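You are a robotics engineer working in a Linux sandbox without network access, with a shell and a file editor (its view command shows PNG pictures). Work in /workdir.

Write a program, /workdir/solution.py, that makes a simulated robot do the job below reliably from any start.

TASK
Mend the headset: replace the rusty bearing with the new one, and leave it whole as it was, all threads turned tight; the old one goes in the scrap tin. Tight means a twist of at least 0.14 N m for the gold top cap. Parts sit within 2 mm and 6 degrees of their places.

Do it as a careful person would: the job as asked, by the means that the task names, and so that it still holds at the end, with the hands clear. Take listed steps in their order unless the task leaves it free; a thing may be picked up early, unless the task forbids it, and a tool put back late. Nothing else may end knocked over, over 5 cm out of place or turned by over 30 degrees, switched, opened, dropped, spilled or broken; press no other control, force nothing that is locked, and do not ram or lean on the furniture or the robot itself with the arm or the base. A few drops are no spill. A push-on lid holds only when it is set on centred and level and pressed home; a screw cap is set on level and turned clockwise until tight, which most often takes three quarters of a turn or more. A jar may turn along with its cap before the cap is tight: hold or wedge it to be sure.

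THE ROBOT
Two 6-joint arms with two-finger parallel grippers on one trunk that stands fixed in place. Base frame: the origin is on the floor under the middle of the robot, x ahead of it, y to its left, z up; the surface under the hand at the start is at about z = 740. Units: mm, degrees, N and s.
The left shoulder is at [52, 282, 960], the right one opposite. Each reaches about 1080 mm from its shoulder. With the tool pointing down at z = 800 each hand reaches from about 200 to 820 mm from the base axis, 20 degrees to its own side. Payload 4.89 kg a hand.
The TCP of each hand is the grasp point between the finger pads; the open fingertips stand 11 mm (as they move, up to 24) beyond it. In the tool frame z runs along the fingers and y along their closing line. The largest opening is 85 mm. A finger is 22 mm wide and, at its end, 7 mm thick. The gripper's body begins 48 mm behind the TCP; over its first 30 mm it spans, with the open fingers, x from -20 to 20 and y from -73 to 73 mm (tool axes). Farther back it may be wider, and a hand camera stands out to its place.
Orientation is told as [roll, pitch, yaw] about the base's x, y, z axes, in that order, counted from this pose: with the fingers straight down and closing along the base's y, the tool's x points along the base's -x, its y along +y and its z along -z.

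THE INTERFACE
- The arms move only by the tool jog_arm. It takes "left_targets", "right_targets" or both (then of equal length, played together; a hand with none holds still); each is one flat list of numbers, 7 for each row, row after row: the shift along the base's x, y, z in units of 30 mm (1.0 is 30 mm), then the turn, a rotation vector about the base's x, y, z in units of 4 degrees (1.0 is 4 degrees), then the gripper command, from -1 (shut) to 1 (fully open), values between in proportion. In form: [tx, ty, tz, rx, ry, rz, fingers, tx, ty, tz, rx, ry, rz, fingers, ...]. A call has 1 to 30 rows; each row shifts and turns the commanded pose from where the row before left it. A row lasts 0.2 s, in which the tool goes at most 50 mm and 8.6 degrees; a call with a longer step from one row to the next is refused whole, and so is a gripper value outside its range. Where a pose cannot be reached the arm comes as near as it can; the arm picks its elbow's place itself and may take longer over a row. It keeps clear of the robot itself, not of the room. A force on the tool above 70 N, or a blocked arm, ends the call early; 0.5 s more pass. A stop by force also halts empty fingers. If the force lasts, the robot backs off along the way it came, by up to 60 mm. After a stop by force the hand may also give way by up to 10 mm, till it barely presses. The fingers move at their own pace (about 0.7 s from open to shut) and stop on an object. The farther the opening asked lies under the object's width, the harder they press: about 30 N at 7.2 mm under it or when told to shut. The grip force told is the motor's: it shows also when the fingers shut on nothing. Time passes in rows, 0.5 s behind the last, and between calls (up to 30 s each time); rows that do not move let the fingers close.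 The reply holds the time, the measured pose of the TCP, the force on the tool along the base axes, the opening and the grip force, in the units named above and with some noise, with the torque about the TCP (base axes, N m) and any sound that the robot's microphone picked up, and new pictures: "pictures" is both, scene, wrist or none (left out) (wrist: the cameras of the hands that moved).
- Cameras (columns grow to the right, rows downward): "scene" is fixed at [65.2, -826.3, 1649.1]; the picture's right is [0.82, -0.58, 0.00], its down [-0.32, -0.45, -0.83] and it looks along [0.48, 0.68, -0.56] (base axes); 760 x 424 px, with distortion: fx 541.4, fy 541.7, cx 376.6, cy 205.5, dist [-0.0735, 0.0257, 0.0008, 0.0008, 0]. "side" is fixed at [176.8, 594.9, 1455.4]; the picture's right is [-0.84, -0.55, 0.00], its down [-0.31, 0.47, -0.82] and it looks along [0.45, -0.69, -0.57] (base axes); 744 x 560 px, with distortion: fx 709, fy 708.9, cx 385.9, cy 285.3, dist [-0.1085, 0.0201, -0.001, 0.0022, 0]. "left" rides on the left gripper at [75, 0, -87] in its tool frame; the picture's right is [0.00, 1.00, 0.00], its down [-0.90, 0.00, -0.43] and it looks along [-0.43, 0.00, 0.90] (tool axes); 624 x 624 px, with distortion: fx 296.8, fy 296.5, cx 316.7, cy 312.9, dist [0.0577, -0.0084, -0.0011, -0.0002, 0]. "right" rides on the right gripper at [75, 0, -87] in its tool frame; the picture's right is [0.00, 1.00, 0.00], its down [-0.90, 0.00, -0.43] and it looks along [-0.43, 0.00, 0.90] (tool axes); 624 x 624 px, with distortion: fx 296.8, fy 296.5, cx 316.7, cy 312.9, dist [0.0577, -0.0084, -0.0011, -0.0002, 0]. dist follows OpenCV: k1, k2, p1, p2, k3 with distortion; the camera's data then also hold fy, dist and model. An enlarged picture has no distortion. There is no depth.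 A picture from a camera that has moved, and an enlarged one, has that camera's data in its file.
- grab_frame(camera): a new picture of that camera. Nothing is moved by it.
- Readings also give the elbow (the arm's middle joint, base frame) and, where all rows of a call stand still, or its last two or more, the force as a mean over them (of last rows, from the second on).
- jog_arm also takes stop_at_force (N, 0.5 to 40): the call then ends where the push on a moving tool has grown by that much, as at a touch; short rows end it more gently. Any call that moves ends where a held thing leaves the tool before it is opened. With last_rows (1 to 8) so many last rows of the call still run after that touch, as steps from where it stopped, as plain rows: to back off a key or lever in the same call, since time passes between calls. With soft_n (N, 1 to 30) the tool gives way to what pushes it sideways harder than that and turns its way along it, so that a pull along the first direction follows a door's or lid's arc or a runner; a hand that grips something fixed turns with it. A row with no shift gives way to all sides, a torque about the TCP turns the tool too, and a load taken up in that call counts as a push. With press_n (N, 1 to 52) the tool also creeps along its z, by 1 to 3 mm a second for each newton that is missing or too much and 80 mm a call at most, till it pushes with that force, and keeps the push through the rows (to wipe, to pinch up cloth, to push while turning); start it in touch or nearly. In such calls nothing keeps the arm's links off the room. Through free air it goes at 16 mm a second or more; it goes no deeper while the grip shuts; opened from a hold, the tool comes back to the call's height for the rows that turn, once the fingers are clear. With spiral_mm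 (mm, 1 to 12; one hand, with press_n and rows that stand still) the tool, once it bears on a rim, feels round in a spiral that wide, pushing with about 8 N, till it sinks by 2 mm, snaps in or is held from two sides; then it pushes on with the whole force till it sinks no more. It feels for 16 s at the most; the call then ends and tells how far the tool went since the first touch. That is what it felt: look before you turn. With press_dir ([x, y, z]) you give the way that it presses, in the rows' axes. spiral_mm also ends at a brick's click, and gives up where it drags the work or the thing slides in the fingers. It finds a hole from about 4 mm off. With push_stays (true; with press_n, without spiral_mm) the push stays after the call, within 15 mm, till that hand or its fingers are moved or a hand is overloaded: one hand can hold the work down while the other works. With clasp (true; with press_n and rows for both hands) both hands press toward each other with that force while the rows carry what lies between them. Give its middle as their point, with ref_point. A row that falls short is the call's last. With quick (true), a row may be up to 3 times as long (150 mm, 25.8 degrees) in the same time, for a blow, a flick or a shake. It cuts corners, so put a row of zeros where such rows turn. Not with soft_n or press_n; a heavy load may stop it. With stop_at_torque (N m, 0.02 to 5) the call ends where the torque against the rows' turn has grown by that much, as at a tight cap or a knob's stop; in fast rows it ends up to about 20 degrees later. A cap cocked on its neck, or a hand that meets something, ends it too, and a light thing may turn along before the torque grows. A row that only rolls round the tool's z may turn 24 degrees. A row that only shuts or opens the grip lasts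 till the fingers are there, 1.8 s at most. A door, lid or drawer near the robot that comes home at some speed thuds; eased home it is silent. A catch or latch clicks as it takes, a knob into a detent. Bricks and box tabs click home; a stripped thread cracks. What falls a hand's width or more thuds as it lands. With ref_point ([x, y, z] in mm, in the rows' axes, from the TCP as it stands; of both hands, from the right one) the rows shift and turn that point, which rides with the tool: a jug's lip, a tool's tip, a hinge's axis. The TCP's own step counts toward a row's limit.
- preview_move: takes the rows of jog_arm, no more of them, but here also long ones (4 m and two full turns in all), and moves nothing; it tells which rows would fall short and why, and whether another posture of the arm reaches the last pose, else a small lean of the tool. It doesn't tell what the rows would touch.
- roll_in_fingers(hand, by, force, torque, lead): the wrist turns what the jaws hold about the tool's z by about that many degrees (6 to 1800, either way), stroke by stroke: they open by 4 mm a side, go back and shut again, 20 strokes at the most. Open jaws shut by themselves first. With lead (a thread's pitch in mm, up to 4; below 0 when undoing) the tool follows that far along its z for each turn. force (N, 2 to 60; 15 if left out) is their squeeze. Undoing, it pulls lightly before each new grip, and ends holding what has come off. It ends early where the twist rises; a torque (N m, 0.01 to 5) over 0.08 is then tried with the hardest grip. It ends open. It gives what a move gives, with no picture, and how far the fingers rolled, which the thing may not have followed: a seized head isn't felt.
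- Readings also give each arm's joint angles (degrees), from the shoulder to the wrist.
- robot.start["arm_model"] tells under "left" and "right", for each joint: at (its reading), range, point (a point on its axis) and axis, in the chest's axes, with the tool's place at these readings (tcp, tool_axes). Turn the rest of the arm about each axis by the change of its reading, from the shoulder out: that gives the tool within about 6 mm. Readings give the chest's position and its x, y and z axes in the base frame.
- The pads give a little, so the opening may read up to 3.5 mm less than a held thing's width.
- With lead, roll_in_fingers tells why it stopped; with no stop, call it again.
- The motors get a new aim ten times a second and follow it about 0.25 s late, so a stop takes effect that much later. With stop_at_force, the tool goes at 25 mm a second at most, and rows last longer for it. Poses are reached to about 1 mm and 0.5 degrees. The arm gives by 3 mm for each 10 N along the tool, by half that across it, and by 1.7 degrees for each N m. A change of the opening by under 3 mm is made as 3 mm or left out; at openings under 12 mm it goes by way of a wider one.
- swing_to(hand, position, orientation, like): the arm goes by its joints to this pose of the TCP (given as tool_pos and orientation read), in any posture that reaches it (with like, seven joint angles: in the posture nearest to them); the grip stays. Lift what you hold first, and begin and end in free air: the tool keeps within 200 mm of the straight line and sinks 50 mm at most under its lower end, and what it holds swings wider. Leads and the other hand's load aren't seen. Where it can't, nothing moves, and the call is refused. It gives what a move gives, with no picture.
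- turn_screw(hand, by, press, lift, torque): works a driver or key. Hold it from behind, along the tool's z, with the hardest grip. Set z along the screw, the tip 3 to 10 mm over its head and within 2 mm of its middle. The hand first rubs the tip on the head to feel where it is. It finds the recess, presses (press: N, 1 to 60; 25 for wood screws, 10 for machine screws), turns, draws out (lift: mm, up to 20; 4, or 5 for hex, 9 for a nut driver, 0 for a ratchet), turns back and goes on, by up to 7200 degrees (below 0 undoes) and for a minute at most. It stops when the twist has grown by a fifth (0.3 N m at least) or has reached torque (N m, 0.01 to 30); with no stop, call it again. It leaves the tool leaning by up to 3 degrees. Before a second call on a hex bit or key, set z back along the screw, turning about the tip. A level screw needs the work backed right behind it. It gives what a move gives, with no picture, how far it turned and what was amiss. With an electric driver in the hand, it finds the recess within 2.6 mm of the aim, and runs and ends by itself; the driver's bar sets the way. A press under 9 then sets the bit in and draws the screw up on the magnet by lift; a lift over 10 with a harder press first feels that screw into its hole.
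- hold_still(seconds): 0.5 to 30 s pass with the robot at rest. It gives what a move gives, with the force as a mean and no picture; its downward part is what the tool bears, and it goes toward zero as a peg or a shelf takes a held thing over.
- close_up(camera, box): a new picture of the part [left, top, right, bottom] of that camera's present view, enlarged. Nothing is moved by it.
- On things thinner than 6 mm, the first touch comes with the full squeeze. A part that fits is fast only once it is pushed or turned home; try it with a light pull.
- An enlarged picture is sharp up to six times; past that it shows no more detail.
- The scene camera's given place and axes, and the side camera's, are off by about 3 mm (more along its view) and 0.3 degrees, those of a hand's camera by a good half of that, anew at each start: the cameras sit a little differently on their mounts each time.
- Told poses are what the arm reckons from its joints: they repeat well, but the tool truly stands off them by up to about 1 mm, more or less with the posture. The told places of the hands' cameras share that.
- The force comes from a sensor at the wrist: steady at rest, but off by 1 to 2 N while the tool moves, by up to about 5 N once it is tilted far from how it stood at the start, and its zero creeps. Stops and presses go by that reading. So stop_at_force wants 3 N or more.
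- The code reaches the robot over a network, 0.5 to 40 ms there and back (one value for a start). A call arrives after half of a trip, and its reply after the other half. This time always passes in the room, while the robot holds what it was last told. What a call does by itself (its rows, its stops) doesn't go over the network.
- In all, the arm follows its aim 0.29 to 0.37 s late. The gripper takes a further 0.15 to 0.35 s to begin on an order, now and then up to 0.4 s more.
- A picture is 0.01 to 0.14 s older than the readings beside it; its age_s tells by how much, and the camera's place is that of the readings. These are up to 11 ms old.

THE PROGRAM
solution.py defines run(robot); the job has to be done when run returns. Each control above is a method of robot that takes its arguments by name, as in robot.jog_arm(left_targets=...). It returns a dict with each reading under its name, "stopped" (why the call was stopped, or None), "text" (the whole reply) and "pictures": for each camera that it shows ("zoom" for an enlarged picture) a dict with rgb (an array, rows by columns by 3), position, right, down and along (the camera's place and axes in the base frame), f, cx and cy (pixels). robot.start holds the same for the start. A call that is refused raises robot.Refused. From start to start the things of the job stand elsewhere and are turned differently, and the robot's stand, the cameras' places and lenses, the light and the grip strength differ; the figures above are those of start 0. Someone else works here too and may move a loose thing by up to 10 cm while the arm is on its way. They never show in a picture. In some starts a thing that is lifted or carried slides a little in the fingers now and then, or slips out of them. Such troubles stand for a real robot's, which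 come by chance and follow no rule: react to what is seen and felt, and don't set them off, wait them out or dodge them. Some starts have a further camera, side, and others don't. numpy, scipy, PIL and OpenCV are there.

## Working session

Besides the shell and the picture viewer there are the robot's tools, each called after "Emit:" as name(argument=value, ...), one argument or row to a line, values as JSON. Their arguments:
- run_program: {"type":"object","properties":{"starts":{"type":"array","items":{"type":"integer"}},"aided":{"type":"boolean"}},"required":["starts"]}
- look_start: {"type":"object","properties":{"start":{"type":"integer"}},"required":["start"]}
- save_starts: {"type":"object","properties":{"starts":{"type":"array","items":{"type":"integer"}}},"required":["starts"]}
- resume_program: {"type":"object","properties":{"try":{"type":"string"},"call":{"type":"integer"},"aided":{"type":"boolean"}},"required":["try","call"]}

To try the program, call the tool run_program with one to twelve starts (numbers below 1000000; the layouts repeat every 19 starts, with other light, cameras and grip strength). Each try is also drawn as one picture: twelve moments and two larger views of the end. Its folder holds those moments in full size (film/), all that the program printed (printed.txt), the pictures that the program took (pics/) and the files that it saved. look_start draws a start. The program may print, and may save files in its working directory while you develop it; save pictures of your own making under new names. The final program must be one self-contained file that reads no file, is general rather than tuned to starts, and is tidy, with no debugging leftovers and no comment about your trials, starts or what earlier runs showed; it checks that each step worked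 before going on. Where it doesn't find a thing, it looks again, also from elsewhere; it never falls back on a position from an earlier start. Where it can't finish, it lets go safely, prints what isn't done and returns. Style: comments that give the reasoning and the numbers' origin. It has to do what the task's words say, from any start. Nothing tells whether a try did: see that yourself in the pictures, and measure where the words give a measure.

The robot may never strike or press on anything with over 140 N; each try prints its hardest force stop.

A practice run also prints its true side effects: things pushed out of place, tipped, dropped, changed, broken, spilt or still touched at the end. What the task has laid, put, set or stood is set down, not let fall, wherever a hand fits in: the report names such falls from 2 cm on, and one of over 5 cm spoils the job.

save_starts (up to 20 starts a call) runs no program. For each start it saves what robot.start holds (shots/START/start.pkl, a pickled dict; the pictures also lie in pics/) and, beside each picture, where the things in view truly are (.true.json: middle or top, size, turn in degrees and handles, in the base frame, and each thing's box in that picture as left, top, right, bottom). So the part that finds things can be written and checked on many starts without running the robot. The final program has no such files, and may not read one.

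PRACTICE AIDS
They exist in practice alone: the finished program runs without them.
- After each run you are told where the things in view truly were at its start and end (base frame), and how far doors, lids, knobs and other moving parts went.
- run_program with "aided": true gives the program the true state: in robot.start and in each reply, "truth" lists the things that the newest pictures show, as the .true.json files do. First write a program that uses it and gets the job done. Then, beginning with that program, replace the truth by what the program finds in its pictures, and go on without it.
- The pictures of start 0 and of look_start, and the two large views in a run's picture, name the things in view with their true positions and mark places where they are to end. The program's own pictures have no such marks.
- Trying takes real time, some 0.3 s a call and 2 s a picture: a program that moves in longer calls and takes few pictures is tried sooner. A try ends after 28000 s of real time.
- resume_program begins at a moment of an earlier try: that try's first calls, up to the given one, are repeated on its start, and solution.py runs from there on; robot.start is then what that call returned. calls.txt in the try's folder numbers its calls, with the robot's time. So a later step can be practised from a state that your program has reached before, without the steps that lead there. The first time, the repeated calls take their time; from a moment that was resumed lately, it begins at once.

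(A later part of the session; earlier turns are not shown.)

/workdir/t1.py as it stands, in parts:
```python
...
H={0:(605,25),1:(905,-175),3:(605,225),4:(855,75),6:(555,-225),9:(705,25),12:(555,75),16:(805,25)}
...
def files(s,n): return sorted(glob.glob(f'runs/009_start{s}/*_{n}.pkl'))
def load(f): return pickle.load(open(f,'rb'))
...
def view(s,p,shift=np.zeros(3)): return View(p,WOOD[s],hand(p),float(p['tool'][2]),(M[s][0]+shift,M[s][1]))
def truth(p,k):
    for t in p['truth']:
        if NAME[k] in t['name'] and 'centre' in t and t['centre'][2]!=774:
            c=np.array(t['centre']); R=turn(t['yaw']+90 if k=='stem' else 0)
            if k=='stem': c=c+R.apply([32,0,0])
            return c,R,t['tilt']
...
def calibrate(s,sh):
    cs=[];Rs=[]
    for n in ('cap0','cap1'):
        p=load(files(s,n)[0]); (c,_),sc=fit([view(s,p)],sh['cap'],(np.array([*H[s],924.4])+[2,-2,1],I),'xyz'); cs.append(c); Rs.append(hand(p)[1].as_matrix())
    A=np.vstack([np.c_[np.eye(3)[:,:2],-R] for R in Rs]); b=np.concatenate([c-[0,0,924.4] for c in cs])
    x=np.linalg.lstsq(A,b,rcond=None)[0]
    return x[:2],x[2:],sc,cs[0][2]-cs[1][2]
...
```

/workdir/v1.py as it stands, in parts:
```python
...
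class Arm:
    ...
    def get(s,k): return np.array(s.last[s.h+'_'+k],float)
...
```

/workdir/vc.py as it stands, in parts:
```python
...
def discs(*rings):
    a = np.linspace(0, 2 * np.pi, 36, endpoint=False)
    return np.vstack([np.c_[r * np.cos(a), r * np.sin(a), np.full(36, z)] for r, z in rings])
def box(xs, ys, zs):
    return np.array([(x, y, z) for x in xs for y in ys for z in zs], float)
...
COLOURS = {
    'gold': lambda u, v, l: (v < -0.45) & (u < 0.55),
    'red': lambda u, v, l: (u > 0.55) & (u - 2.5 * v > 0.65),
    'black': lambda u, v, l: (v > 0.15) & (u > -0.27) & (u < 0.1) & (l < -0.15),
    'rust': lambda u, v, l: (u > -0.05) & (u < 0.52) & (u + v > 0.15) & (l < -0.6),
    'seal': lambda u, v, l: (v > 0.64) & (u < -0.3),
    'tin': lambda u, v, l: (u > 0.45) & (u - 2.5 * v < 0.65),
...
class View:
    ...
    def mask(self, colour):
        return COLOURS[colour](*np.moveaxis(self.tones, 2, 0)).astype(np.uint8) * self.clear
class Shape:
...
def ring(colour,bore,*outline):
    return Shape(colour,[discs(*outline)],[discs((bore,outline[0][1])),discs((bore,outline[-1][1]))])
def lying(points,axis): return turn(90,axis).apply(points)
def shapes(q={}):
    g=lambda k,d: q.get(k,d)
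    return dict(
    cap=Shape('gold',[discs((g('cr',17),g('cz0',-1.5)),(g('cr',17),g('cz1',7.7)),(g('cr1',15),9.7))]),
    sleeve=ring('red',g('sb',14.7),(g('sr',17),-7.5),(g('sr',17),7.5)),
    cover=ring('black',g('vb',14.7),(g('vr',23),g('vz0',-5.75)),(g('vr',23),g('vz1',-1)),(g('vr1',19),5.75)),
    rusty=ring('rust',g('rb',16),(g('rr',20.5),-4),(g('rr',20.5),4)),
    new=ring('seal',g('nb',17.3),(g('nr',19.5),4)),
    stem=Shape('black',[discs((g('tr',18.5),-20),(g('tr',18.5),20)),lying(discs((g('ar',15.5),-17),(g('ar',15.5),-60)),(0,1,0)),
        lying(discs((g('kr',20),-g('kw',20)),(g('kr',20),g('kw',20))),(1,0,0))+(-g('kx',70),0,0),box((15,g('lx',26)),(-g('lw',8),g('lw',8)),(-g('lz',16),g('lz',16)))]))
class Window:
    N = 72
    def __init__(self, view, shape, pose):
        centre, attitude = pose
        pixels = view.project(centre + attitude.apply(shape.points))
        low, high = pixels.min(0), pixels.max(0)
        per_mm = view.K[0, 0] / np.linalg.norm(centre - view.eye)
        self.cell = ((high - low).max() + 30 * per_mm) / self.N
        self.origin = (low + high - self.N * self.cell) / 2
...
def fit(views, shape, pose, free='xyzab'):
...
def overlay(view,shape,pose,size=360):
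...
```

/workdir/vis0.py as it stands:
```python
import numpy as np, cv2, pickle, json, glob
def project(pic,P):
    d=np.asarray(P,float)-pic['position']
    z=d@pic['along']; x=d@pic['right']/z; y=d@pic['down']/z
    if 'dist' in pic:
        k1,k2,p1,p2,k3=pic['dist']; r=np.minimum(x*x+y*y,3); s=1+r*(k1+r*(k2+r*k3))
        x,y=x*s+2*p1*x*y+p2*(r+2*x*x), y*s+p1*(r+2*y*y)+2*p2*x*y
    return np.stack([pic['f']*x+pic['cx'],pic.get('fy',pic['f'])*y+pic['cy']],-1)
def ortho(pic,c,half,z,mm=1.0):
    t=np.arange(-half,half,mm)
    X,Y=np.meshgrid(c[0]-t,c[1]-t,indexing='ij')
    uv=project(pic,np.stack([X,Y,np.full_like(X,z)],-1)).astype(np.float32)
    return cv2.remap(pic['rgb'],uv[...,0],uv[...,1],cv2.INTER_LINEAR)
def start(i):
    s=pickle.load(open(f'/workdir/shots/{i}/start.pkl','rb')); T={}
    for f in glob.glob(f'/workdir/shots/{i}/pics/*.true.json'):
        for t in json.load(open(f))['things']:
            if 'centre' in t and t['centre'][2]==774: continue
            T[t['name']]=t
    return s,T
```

Emit:
run_program(
  starts=[0],
  aided=true,
)

```text
start 0: the program ran to its end; ended at 15 s after 16 calls; force stops 0; side effects: none; picture: runs/011_start0/film.png
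truly, at the start (base frame, mm): green head tube middle [605.0, 25.0, 815.0], turned -90.0 degrees; new bearing middle [588.0, -87.0, 762.0], turned -90.0 degrees; black bearing cover middle [605.0, 25.0, 862.0], turned -90.0 degrees; red steerer sleeve middle [605.0, 25.0, 875.0], turned -90.0 degrees; short black stem middle [573.0, 25.0, 903.0], turned -90.0 degrees; gold top cap middle [605.0, 25.0, 924.0], turned -90.0 degrees; scrap tin top [678.0, -127.0, 744.0], turned -80.0 degrees; black cog spacer middle [575.0, 310.0, 761.0], turned -90.0 degrees
truly, at the end (base frame, mm): crown race middle [605.0, 25.0, 771.0], turned -90.0 degrees; new bearing middle [605.0, 25.0, 774.0], turned -90.0 degrees; green head tube middle [605.0, 25.0, 815.0], turned -90.0 degrees; new bearing middle [588.0, -87.0, 762.0], turned -90.0 degrees; black bearing cover middle [605.0, 25.0, 862.0], turned -90.0 degrees; red steerer sleeve middle [605.0, 25.0, 875.0], turned -90.0 degrees; short black stem middle [573.0, 25.0, 903.0], turned -90.0 degrees; gold top cap middle [605.0, 25.0, 924.0], turned -90.0 degrees; rusty bearing middle [605.0, 25.0, 855.0], turned -90.0 degrees; scrap tin top [678.0, -127.0, 744.0], turned -80.0 degrees; scrap tin middle [678.0, -127.0, 754.0], turned -80.0 degrees; red junior jersey middle [773.0, -351.0, 772.0], its own corners (two of the hem, then the upper outer ends) [[694.0, -355.0, 741.0], [766.0, -347.0, 741.0], [822.0, -449.0, 741.0], [718.0, -274.0, 741.0]], the middle of its top edge [857.0, -373.0, 745.0], 21% lying open; headset leaflet middle [952.0, -19.0, 873.0], turned -84.0 degrees; black cog spacer middle [575.0, 310.0, 761.0], turned -90.0 degrees
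-93.5 880.5] e [0.2 0.7 0.3] o [  0.2 -64.6  89.8] F [ 2.1  2.4 -1.7] Tz 0.32 w 85.2 j6 -96.8 
  10.8  [604.3 -93.7 895. ] e [-0.7  0.5 -0.2] o [  0.2 -64.6  89.8] F [ 1.6  2.1 -2. ] Tz 0.23 w 85.2 j6 -96.4 
  12.9  [604.6 -93.7 958. ] e [-0.4  0.5 -0.2] o [  0.2 -64.6  89.8] F [ 2.   1.8 -2.2] Tz 0.28 w 85.2 j6 -96.4 
  15.0  [535.  -93.6 933.5] e [0.  0.6 0.3] o [  0.2 -64.6  89.8] F [ 2.3  2.  -1.9] Tz 0.35 w 85.2 j6 -97.3 
{'stopped': None, '3.82 times; it has an f, cx and cy of its own': ''}
3.82 times; it has an f, cx and cy of its own
{'position': array([ 535.4, -204.7,  902.1]), 'right': array([-1.,  0.,  0.]), 'down': array([ 0., -0.,  1.]), 'along': array([0., 1., 0.]), 'f': 311.2, 'cx': 316.0, 'cy': 311.8, 'age_s': 0.019}
{'stopped': None, 'text': 'right hand would fall short: row 1 (row 1: joint 3 at its end (1 is at the shoulder); short by 158.0 mm and 0.0 degrees; no clear posture reaches the last pose from here)', 'right hand would fall short': 'row 1 (row 1: joint 3 at its end (1 is at the shoulder); short by 158.0 mm and 0.0 degrees; no clear posture reaches the last pose from here)'}
{'left': {'at': [3.31, -5.93, 0.0, 88.4, 82.54, 89.99, 3.32], 'range': [[-170.0, 170.0], [-95.0, 112.0], [0.0, 0.0], [2.0, 164.0], [-66.0, 273.0], [-170.0, 170.0], [-175.0, 175.0]], 'point': [[60.0, 420.0, 0.0], [52.0, 282.2, 0.0], [52.0, 282.2, 0.0], [15.8, 415.5, 422.7], [403.8, 393.1, 474.1], [396.4, 266.3, 474.1], [496.4, 260.5, 374.2]], 'axis': [[0.0, 0.0, -1.0], [0.0578, 0.9983, 0.0], [0.0, 0.0, 0.0], [0.0578, 0.9983, 0.0], [-0.0578, -0.9983, 0.0], [0.9983, -0.0578, 0.0012], [-0.0012, 0.0002, 1.0]], 'slides': [False, False, False, False, False, False, False], 'tcp': [496.5, 260.5, 232.1], 'tool_axes': [[-1.0, -0.0002, -0.0012], [-0.0002, 1.0, -0.0002], [0.0012, -0.0002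, -1.0]]}, 'right': {'at': [8.52, -1.19, 0.0, 87.85, 86.67, 90.0, 8.54], 'range': [[-170.0, 170.0], [-95.0, 112.0], [0.0, 0.0], [2.0, 164.0], [-66.0, 273.0], [-170.0, 170.0], [-175.0, 175.0]], 'point': [[60.0, -420.0, 0.0], [39.6, -283.5, 0.0], [39.6, -283.5, 0.0], [50.2, -414.4, 424.9], [437.2, -356.4, 447.8], [418.4, -230.8, 447.8], [517.3, -216.0, 347.8]], 'axis': [[0.0, 0.0, 1.0], [-0.1482, 0.989, 0.0], [0.0, 0.0, 0.0], [-0.1482, 0.989, 0.0], [0.1482, -0.989, 0.0], [-0.989, -0.1482, -0.0002], [0.0002, 0.0, -1.0]], 'slides': [False, False, False, False, False, False, False], 'tcp': [517.4, -216.0, 205.7], 'tool_axes': [[-1.0, 0.0003, -0.0002], [0.0003, 1.0, 0.0], [0.0002, 0.0, -1.0]]}}
```

```bash
cd /workdir; python3 - <<'E'
import pickle,cv2,numpy as np,glob
from vis0 import project
ims=[]
for f,(x0,z0,half) in zip(sorted(glob.glob('runs/011_start0/*.pkl')),((570,900,80),(605,868,40),(605,925,40),(535,903,45))):
    p=pickle.load(open(f,'rb')); n=900; k=n/(2*half)
    t=(np.arange(n)+.5)/k-half; X,Z=np.meshgrid(x0+t,z0-t)
    uv=project(p,np.stack([X,np.full_like(X,25),Z],-1)).astype(np.float32)
    im=cv2.remap(p['rgb'],uv[...,0],uv[...,1],cv2.INTER_CUBIC)[...,::-1]; im=(255*(im/255.)**0.6).astype(np.uint8).copy()
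    st=10 if half>50 else 5
    for v in range(-120,121,st):
        u=int((605+v-x0+half)*k); cv2.line(im,(u,0),(u,n),(0,255,255),1) if v%(2*st)==0 else cv2.line(im,(u,0),(u,25),(0,255,255),1); cv2.putText(im,str(v),(u+2,14),0,.4,(0,0,255),1)
    for v in range(800,1000,st):
        u=int((z0-v+half)*k); cv2.line(im,(0,u),(n if v%(2*st)==0 else 25,u),(0,255,255),1); cv2.putText(im,str(v),(2,u-2),0,.4,(0,0,255),1)
    ims.append(im)
cv2.imwrite('v/a.png',np.vstack([np.hstack(ims[:2]),np.hstack(ims[2:])]))
E
```

```text
(no output)
```

View /workdir/v/a.png

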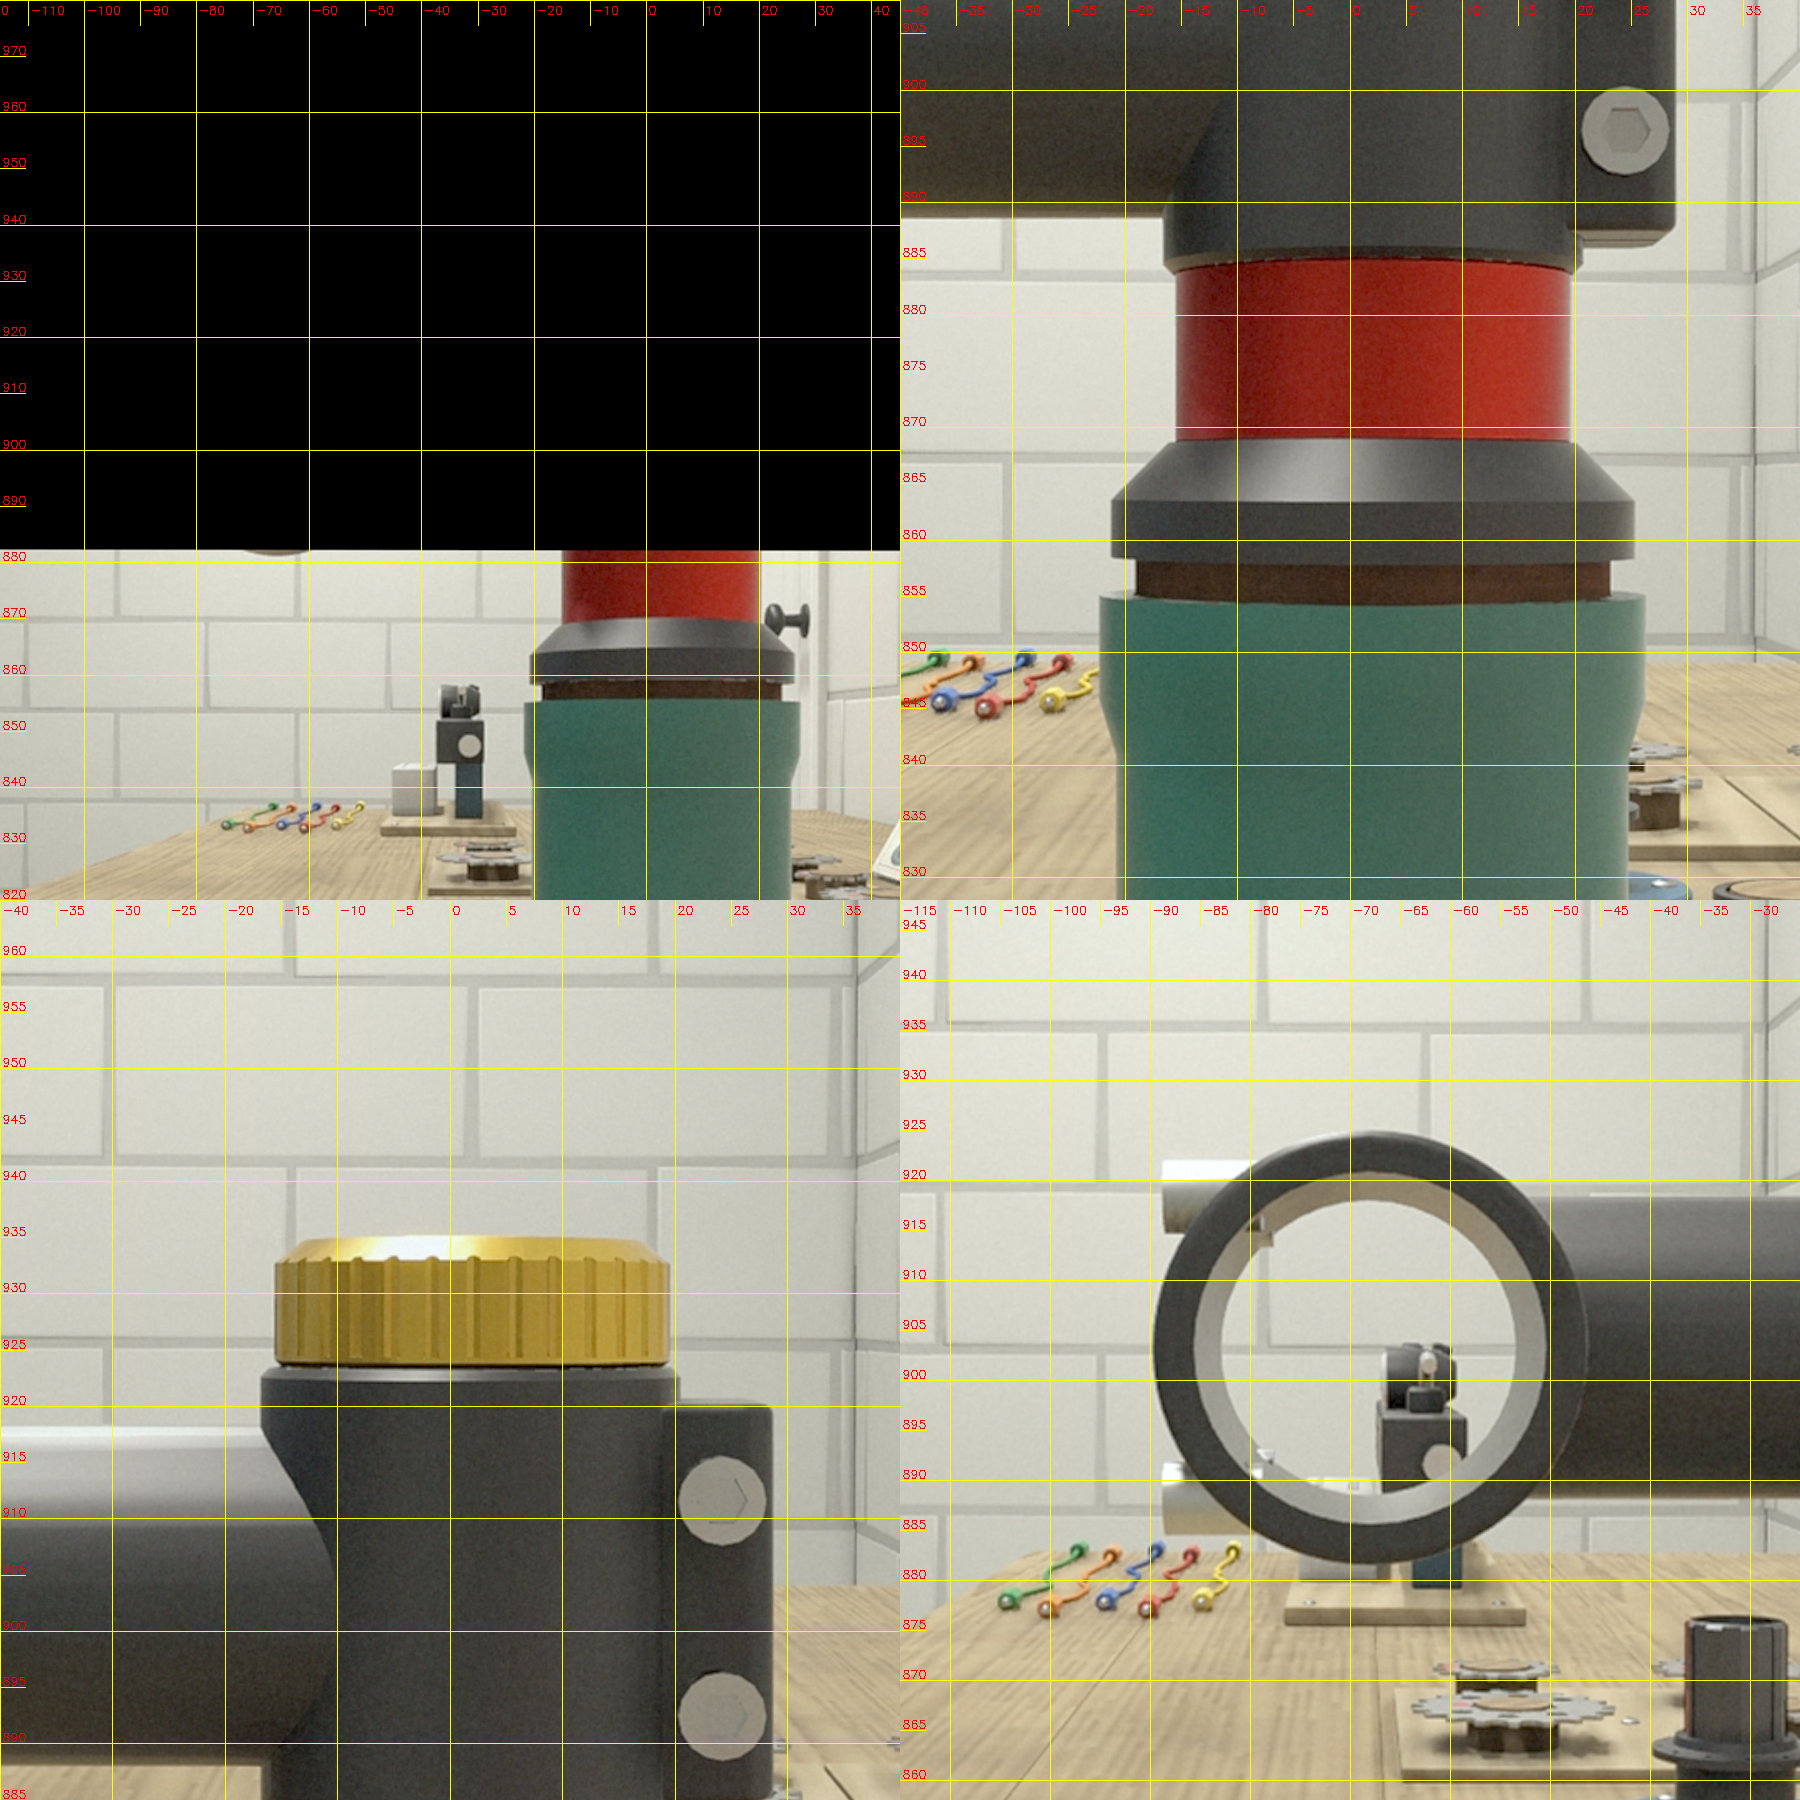

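```bash
cd /workdir; python3 - <<'E'
s=open('vc.py').read()
a=s.index('def shapes'); b=s.index('class Window')
s=s[:a]+'''def shapes(q={}):
    g=lambda k,d: q.get(k,d)
    return dict(
    cap=Shape('gold',[discs((g('cr',17),g('cz0',-1.2)),(g('cr',17),g('cz1',7.7)),(g('cr1',14.5),9.7))]),
    sleeve=ring('red',g('sb',14.75),(g('sr',17.05),-7.5),(g('sr',17.05),7.5)),
    cover=ring('black',g('vb',14.7),(16,-5.7),(g('vr',22.7),g('vz0',-4)),(g('vr',22.7),g('vz1',0.9)),(g('vr1',17.3),5.7)),
    rusty=ring('rust',g('rb',16),(g('rr',20.5),-4),(g('rr',20.5),4)),
    new=ring('seal',g('nb',17.6),(g('nr',19.7),4)),
    stem=Shape('black',[discs((g('tr',18),-19.5),(g('tr',18),19.5)),lying(discs((g('ar',14.2),-17),(g('ar',14.2),-60)),(0,1,0)),
        lying(discs((g('kr',19.3),-g('kw',20)),(g('kr',19.3),g('kw',20))),(1,0,0))+(-g('kx',70),0,0),box((15,g('lx',26)),(-g('lw',8),g('lw',8)),(-g('lz',17),g('lz',17)))]))
'''+s[b:]
s=s.replace("""    'seal': lambda u, v, l: (v > 0.64) & (u < -0.3),""","""    'seal': lambda u, v, l: (v > 0.45) & (u < -0.25) & (u + v > 0.07) & (l > -1.9),""")
s=s.replace("""(v > 0.15) & (u > -0.27) & (u < 0.1) & (l < -0.15)""","""((v > 0.13) | (l < -2.2)) & (u > -0.3) & (u < 0.15) & (l < -0.15)""")
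s=s.replace("""        return COLOURS[colour](*np.moveaxis(self.tones, 2, 0)).astype(np.uint8) * self.clear""","""        m = COLOURS[colour](*np.moveaxis(self.tones, 2, 0)).astype(np.uint8)
        return (m if colour == 'seal' else cv2.medianBlur(m, 5)) * self.clear""")
open('vc.py','w').write(s)
E
cat > t4.py <<'E'
from t1 import *
import json,os
Q=eval(sys.argv[1]) if len(sys.argv)>1 else {}
ks=sys.argv[2].split(',') if len(sys.argv)>2 else ['cap','sleeve','cover','new','stem','rusty']
HALF=dict(cap=9.7,sleeve=7.5,cover=5.7,stem=20,new=4,rusty=4)
sh=shapes(Q); CE={s:calibrate(s,sh) for s in S}; print('H err',np.array([CE[s][0]-H[s] for s in S]).T); ims=[]
for k in ks:
  for tag in ('held','carried','over','put','above'):
    Er=[]
    for s in S:
        for f in files(s,f'{k}_{tag}'):
            p=load(f); t=truth(p,k)
            if t is None or t[2]>1: continue
            c,R,_=t; on=np.linalg.norm(c[:2]-H[s])<3
            if on and (tag=='above' or k=='cover'): continue
            if tag in('put','above'): c[2]=(758 if k=='new' else 744 if k=='rusty' else 740)+HALF[k]
            v=view(s,p,CE[s][1]); pose,sc=fit([v],sh[k],(c+[2,-1,-2],R),'xyzabc' if k=='stem' else 'xyzab')
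            Er.append(np.r_[pose[0]-c,(R.inv()*pose[1]).as_rotvec(degrees=True),sc])
            if len(Er)==2: ims.append(overlay(v,sh[k],pose,320))
    if Er: Er=np.array(Er); print(k.ljust(6),tag.ljust(7),len(Er),'med',np.median(Er,0),'sd',Er.std(0)[:6],'min',Er[:,6].min().round(2),flush=True)
while len(ims)%6: ims.append(ims[0]*0)
cv2.imwrite('v/a.png',np.vstack([np.hstack(ims[i:i+6]) for i in range(0,len(ims),6)]))
E
time python3 t4.py
```

```text
H err [[ 0.27 -0.05  0.   -0.07 -0.28 -0.48  0.15 -0.12]
 [ 0.19 -0.15  0.03  0.81  0.12 -0.05  0.06 -0.1 ]]
cap    held    9 med [ 0.11  0.19 -0.56 -0.19  0.46 -0.    1.  ] sd [0.43 0.39 0.39 0.35 0.83 0.01] min 1.0
cap    over    1 med [ 0.7  -0.55 -1.16 -0.95 -0.38 -0.01  1.  ] sd [0. 0. 0. 0. 0. 0.] min 1.0
cap    put     4 med [-0.77 -0.11 -2.63  0.96 -5.01  0.01  0.99] sd [0.1  0.44 3.09 1.15 6.31 0.02] min 0.99
cap    above   9 med [-1.13 -0.17 -5.47 -0.04  2.43 -0.03  0.99] sd [1.65 0.55 5.53 3.08 7.14 0.13] min 0.99
sleeve held    16 med [ 0.25  0.01 -0.4  -0.1  -0.55  0.    0.98] sd [0.52 0.27 0.57 0.19 0.48 0.  ] min 0.97
sleeve carried 8 med [-0.38  0.1   0.45  0.    0.76 -0.    0.98] sd [0.53 0.34 0.12 0.21 0.17 0.  ] min 0.98
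sleeve over    8 med [ 0.48 -0.29 -0.68 -0.11 -0.89  0.    0.98] sd [0.48 0.39 0.38 0.1  0.13 0.  ] min 0.97
sleeve put     8 med [ 0.33  0.2   0.2  -0.08  0.78 -0.    0.96] sd [0.35 0.29 0.24 0.19 0.24 0.  ] min 0.95
sleeve above   8 med [0.38 0.24 0.24 0.08 0.77 0.   0.96] sd [0.45 0.3  0.21 0.28 0.26 0.  ] min 0.95
cover  held    8 med [ 3.1   0.31 -3.96  0.05 -1.77  0.05  0.93] sd [0.83 0.33 0.64 0.22 0.35 0.03] min 0.89
cover  carried 8 med [-0.84  0.67  3.97 -1.21  8.82 -0.04  0.93] sd [0.87 0.3  1.06 0.26 1.46 0.05] min 0.92
cover  put     8 med [ 1.25  0.07 -1.68 -0.14  3.01 -0.05  0.93] sd [0.5  0.39 0.56 0.59 0.5  0.03] min 0.92
cover  above   8 med [ 1.1   0.2  -1.76 -0.69  2.75 -0.06  0.93] sd [0.49 0.36 0.53 0.61 0.32 0.04] min 0.92
new    held    7 med [-0.61  0.26  0.64 -0.03  0.3  -0.01  0.94] sd [10.82  3.45 18.96  5.83 20.84  1.13] min 0.0
new    over    7 med [-0.46  0.25  0.32  0.01  0.23 -0.    0.93] sd [ 1.28  5.45  9.59 20.72 10.35  0.53] min 0.0
new    above   9 med [-0.24  0.44  0.21 -0.26 -0.02 -0.01  0.95] sd [17.43  1.53 32.13  6.26 17.19  1.02] min 0.0
stem   held    17 med [ 0.09 -0.2   0.72  0.76 -1.39 -0.27  0.97] sd [1.74 0.66 9.09 3.04 8.28 1.12] min 0.95
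stem   carried 8 med [ 0.24 -0.64  0.54  0.37 -1.58 -0.83  0.99] sd [0.54 0.76 1.27 1.29 0.95 0.78] min 0.98
stem   over    8 med [ 0.37 -0.49  4.79 -0.12 -5.25 -0.45  0.97] sd [0.44 0.37 0.53 0.54 0.55 0.23] min 0.97
stem   put     8 med [ 0.94 -0.25 -1.52 -1.34 -0.68  0.02  0.98] sd [0.71 0.62 0.7  1.33 0.25 0.39] min 0.97
stem   above   9 med [ 0.46  0.3  -1.31  0.47 -1.09  0.25  0.98] sd [0.51 0.37 0.18 0.52 0.2  0.43] min 0.97
rusty  held    7 med [ 0.21 -0.05 -0.44 -0.04 -2.87  0.02  0.95] sd [0.53 0.4  0.52 0.22 0.52 0.01] min 0.94
rusty  carried 6 med [-0.26  0.34 -0.15  1.16 -2.47  0.01  0.95] sd [3.75 0.49 6.88 1.32 8.92 0.33] min 0.78
rusty  put     8 med [-0.87  0.02  1.7   0.37 -3.07  0.01  0.95] sd [ 0.45  0.47 10.53  1.11  4.36  0.82] min 0.83
real	0m22.667s
user	0m21.569s
sys	0m0.842s
```

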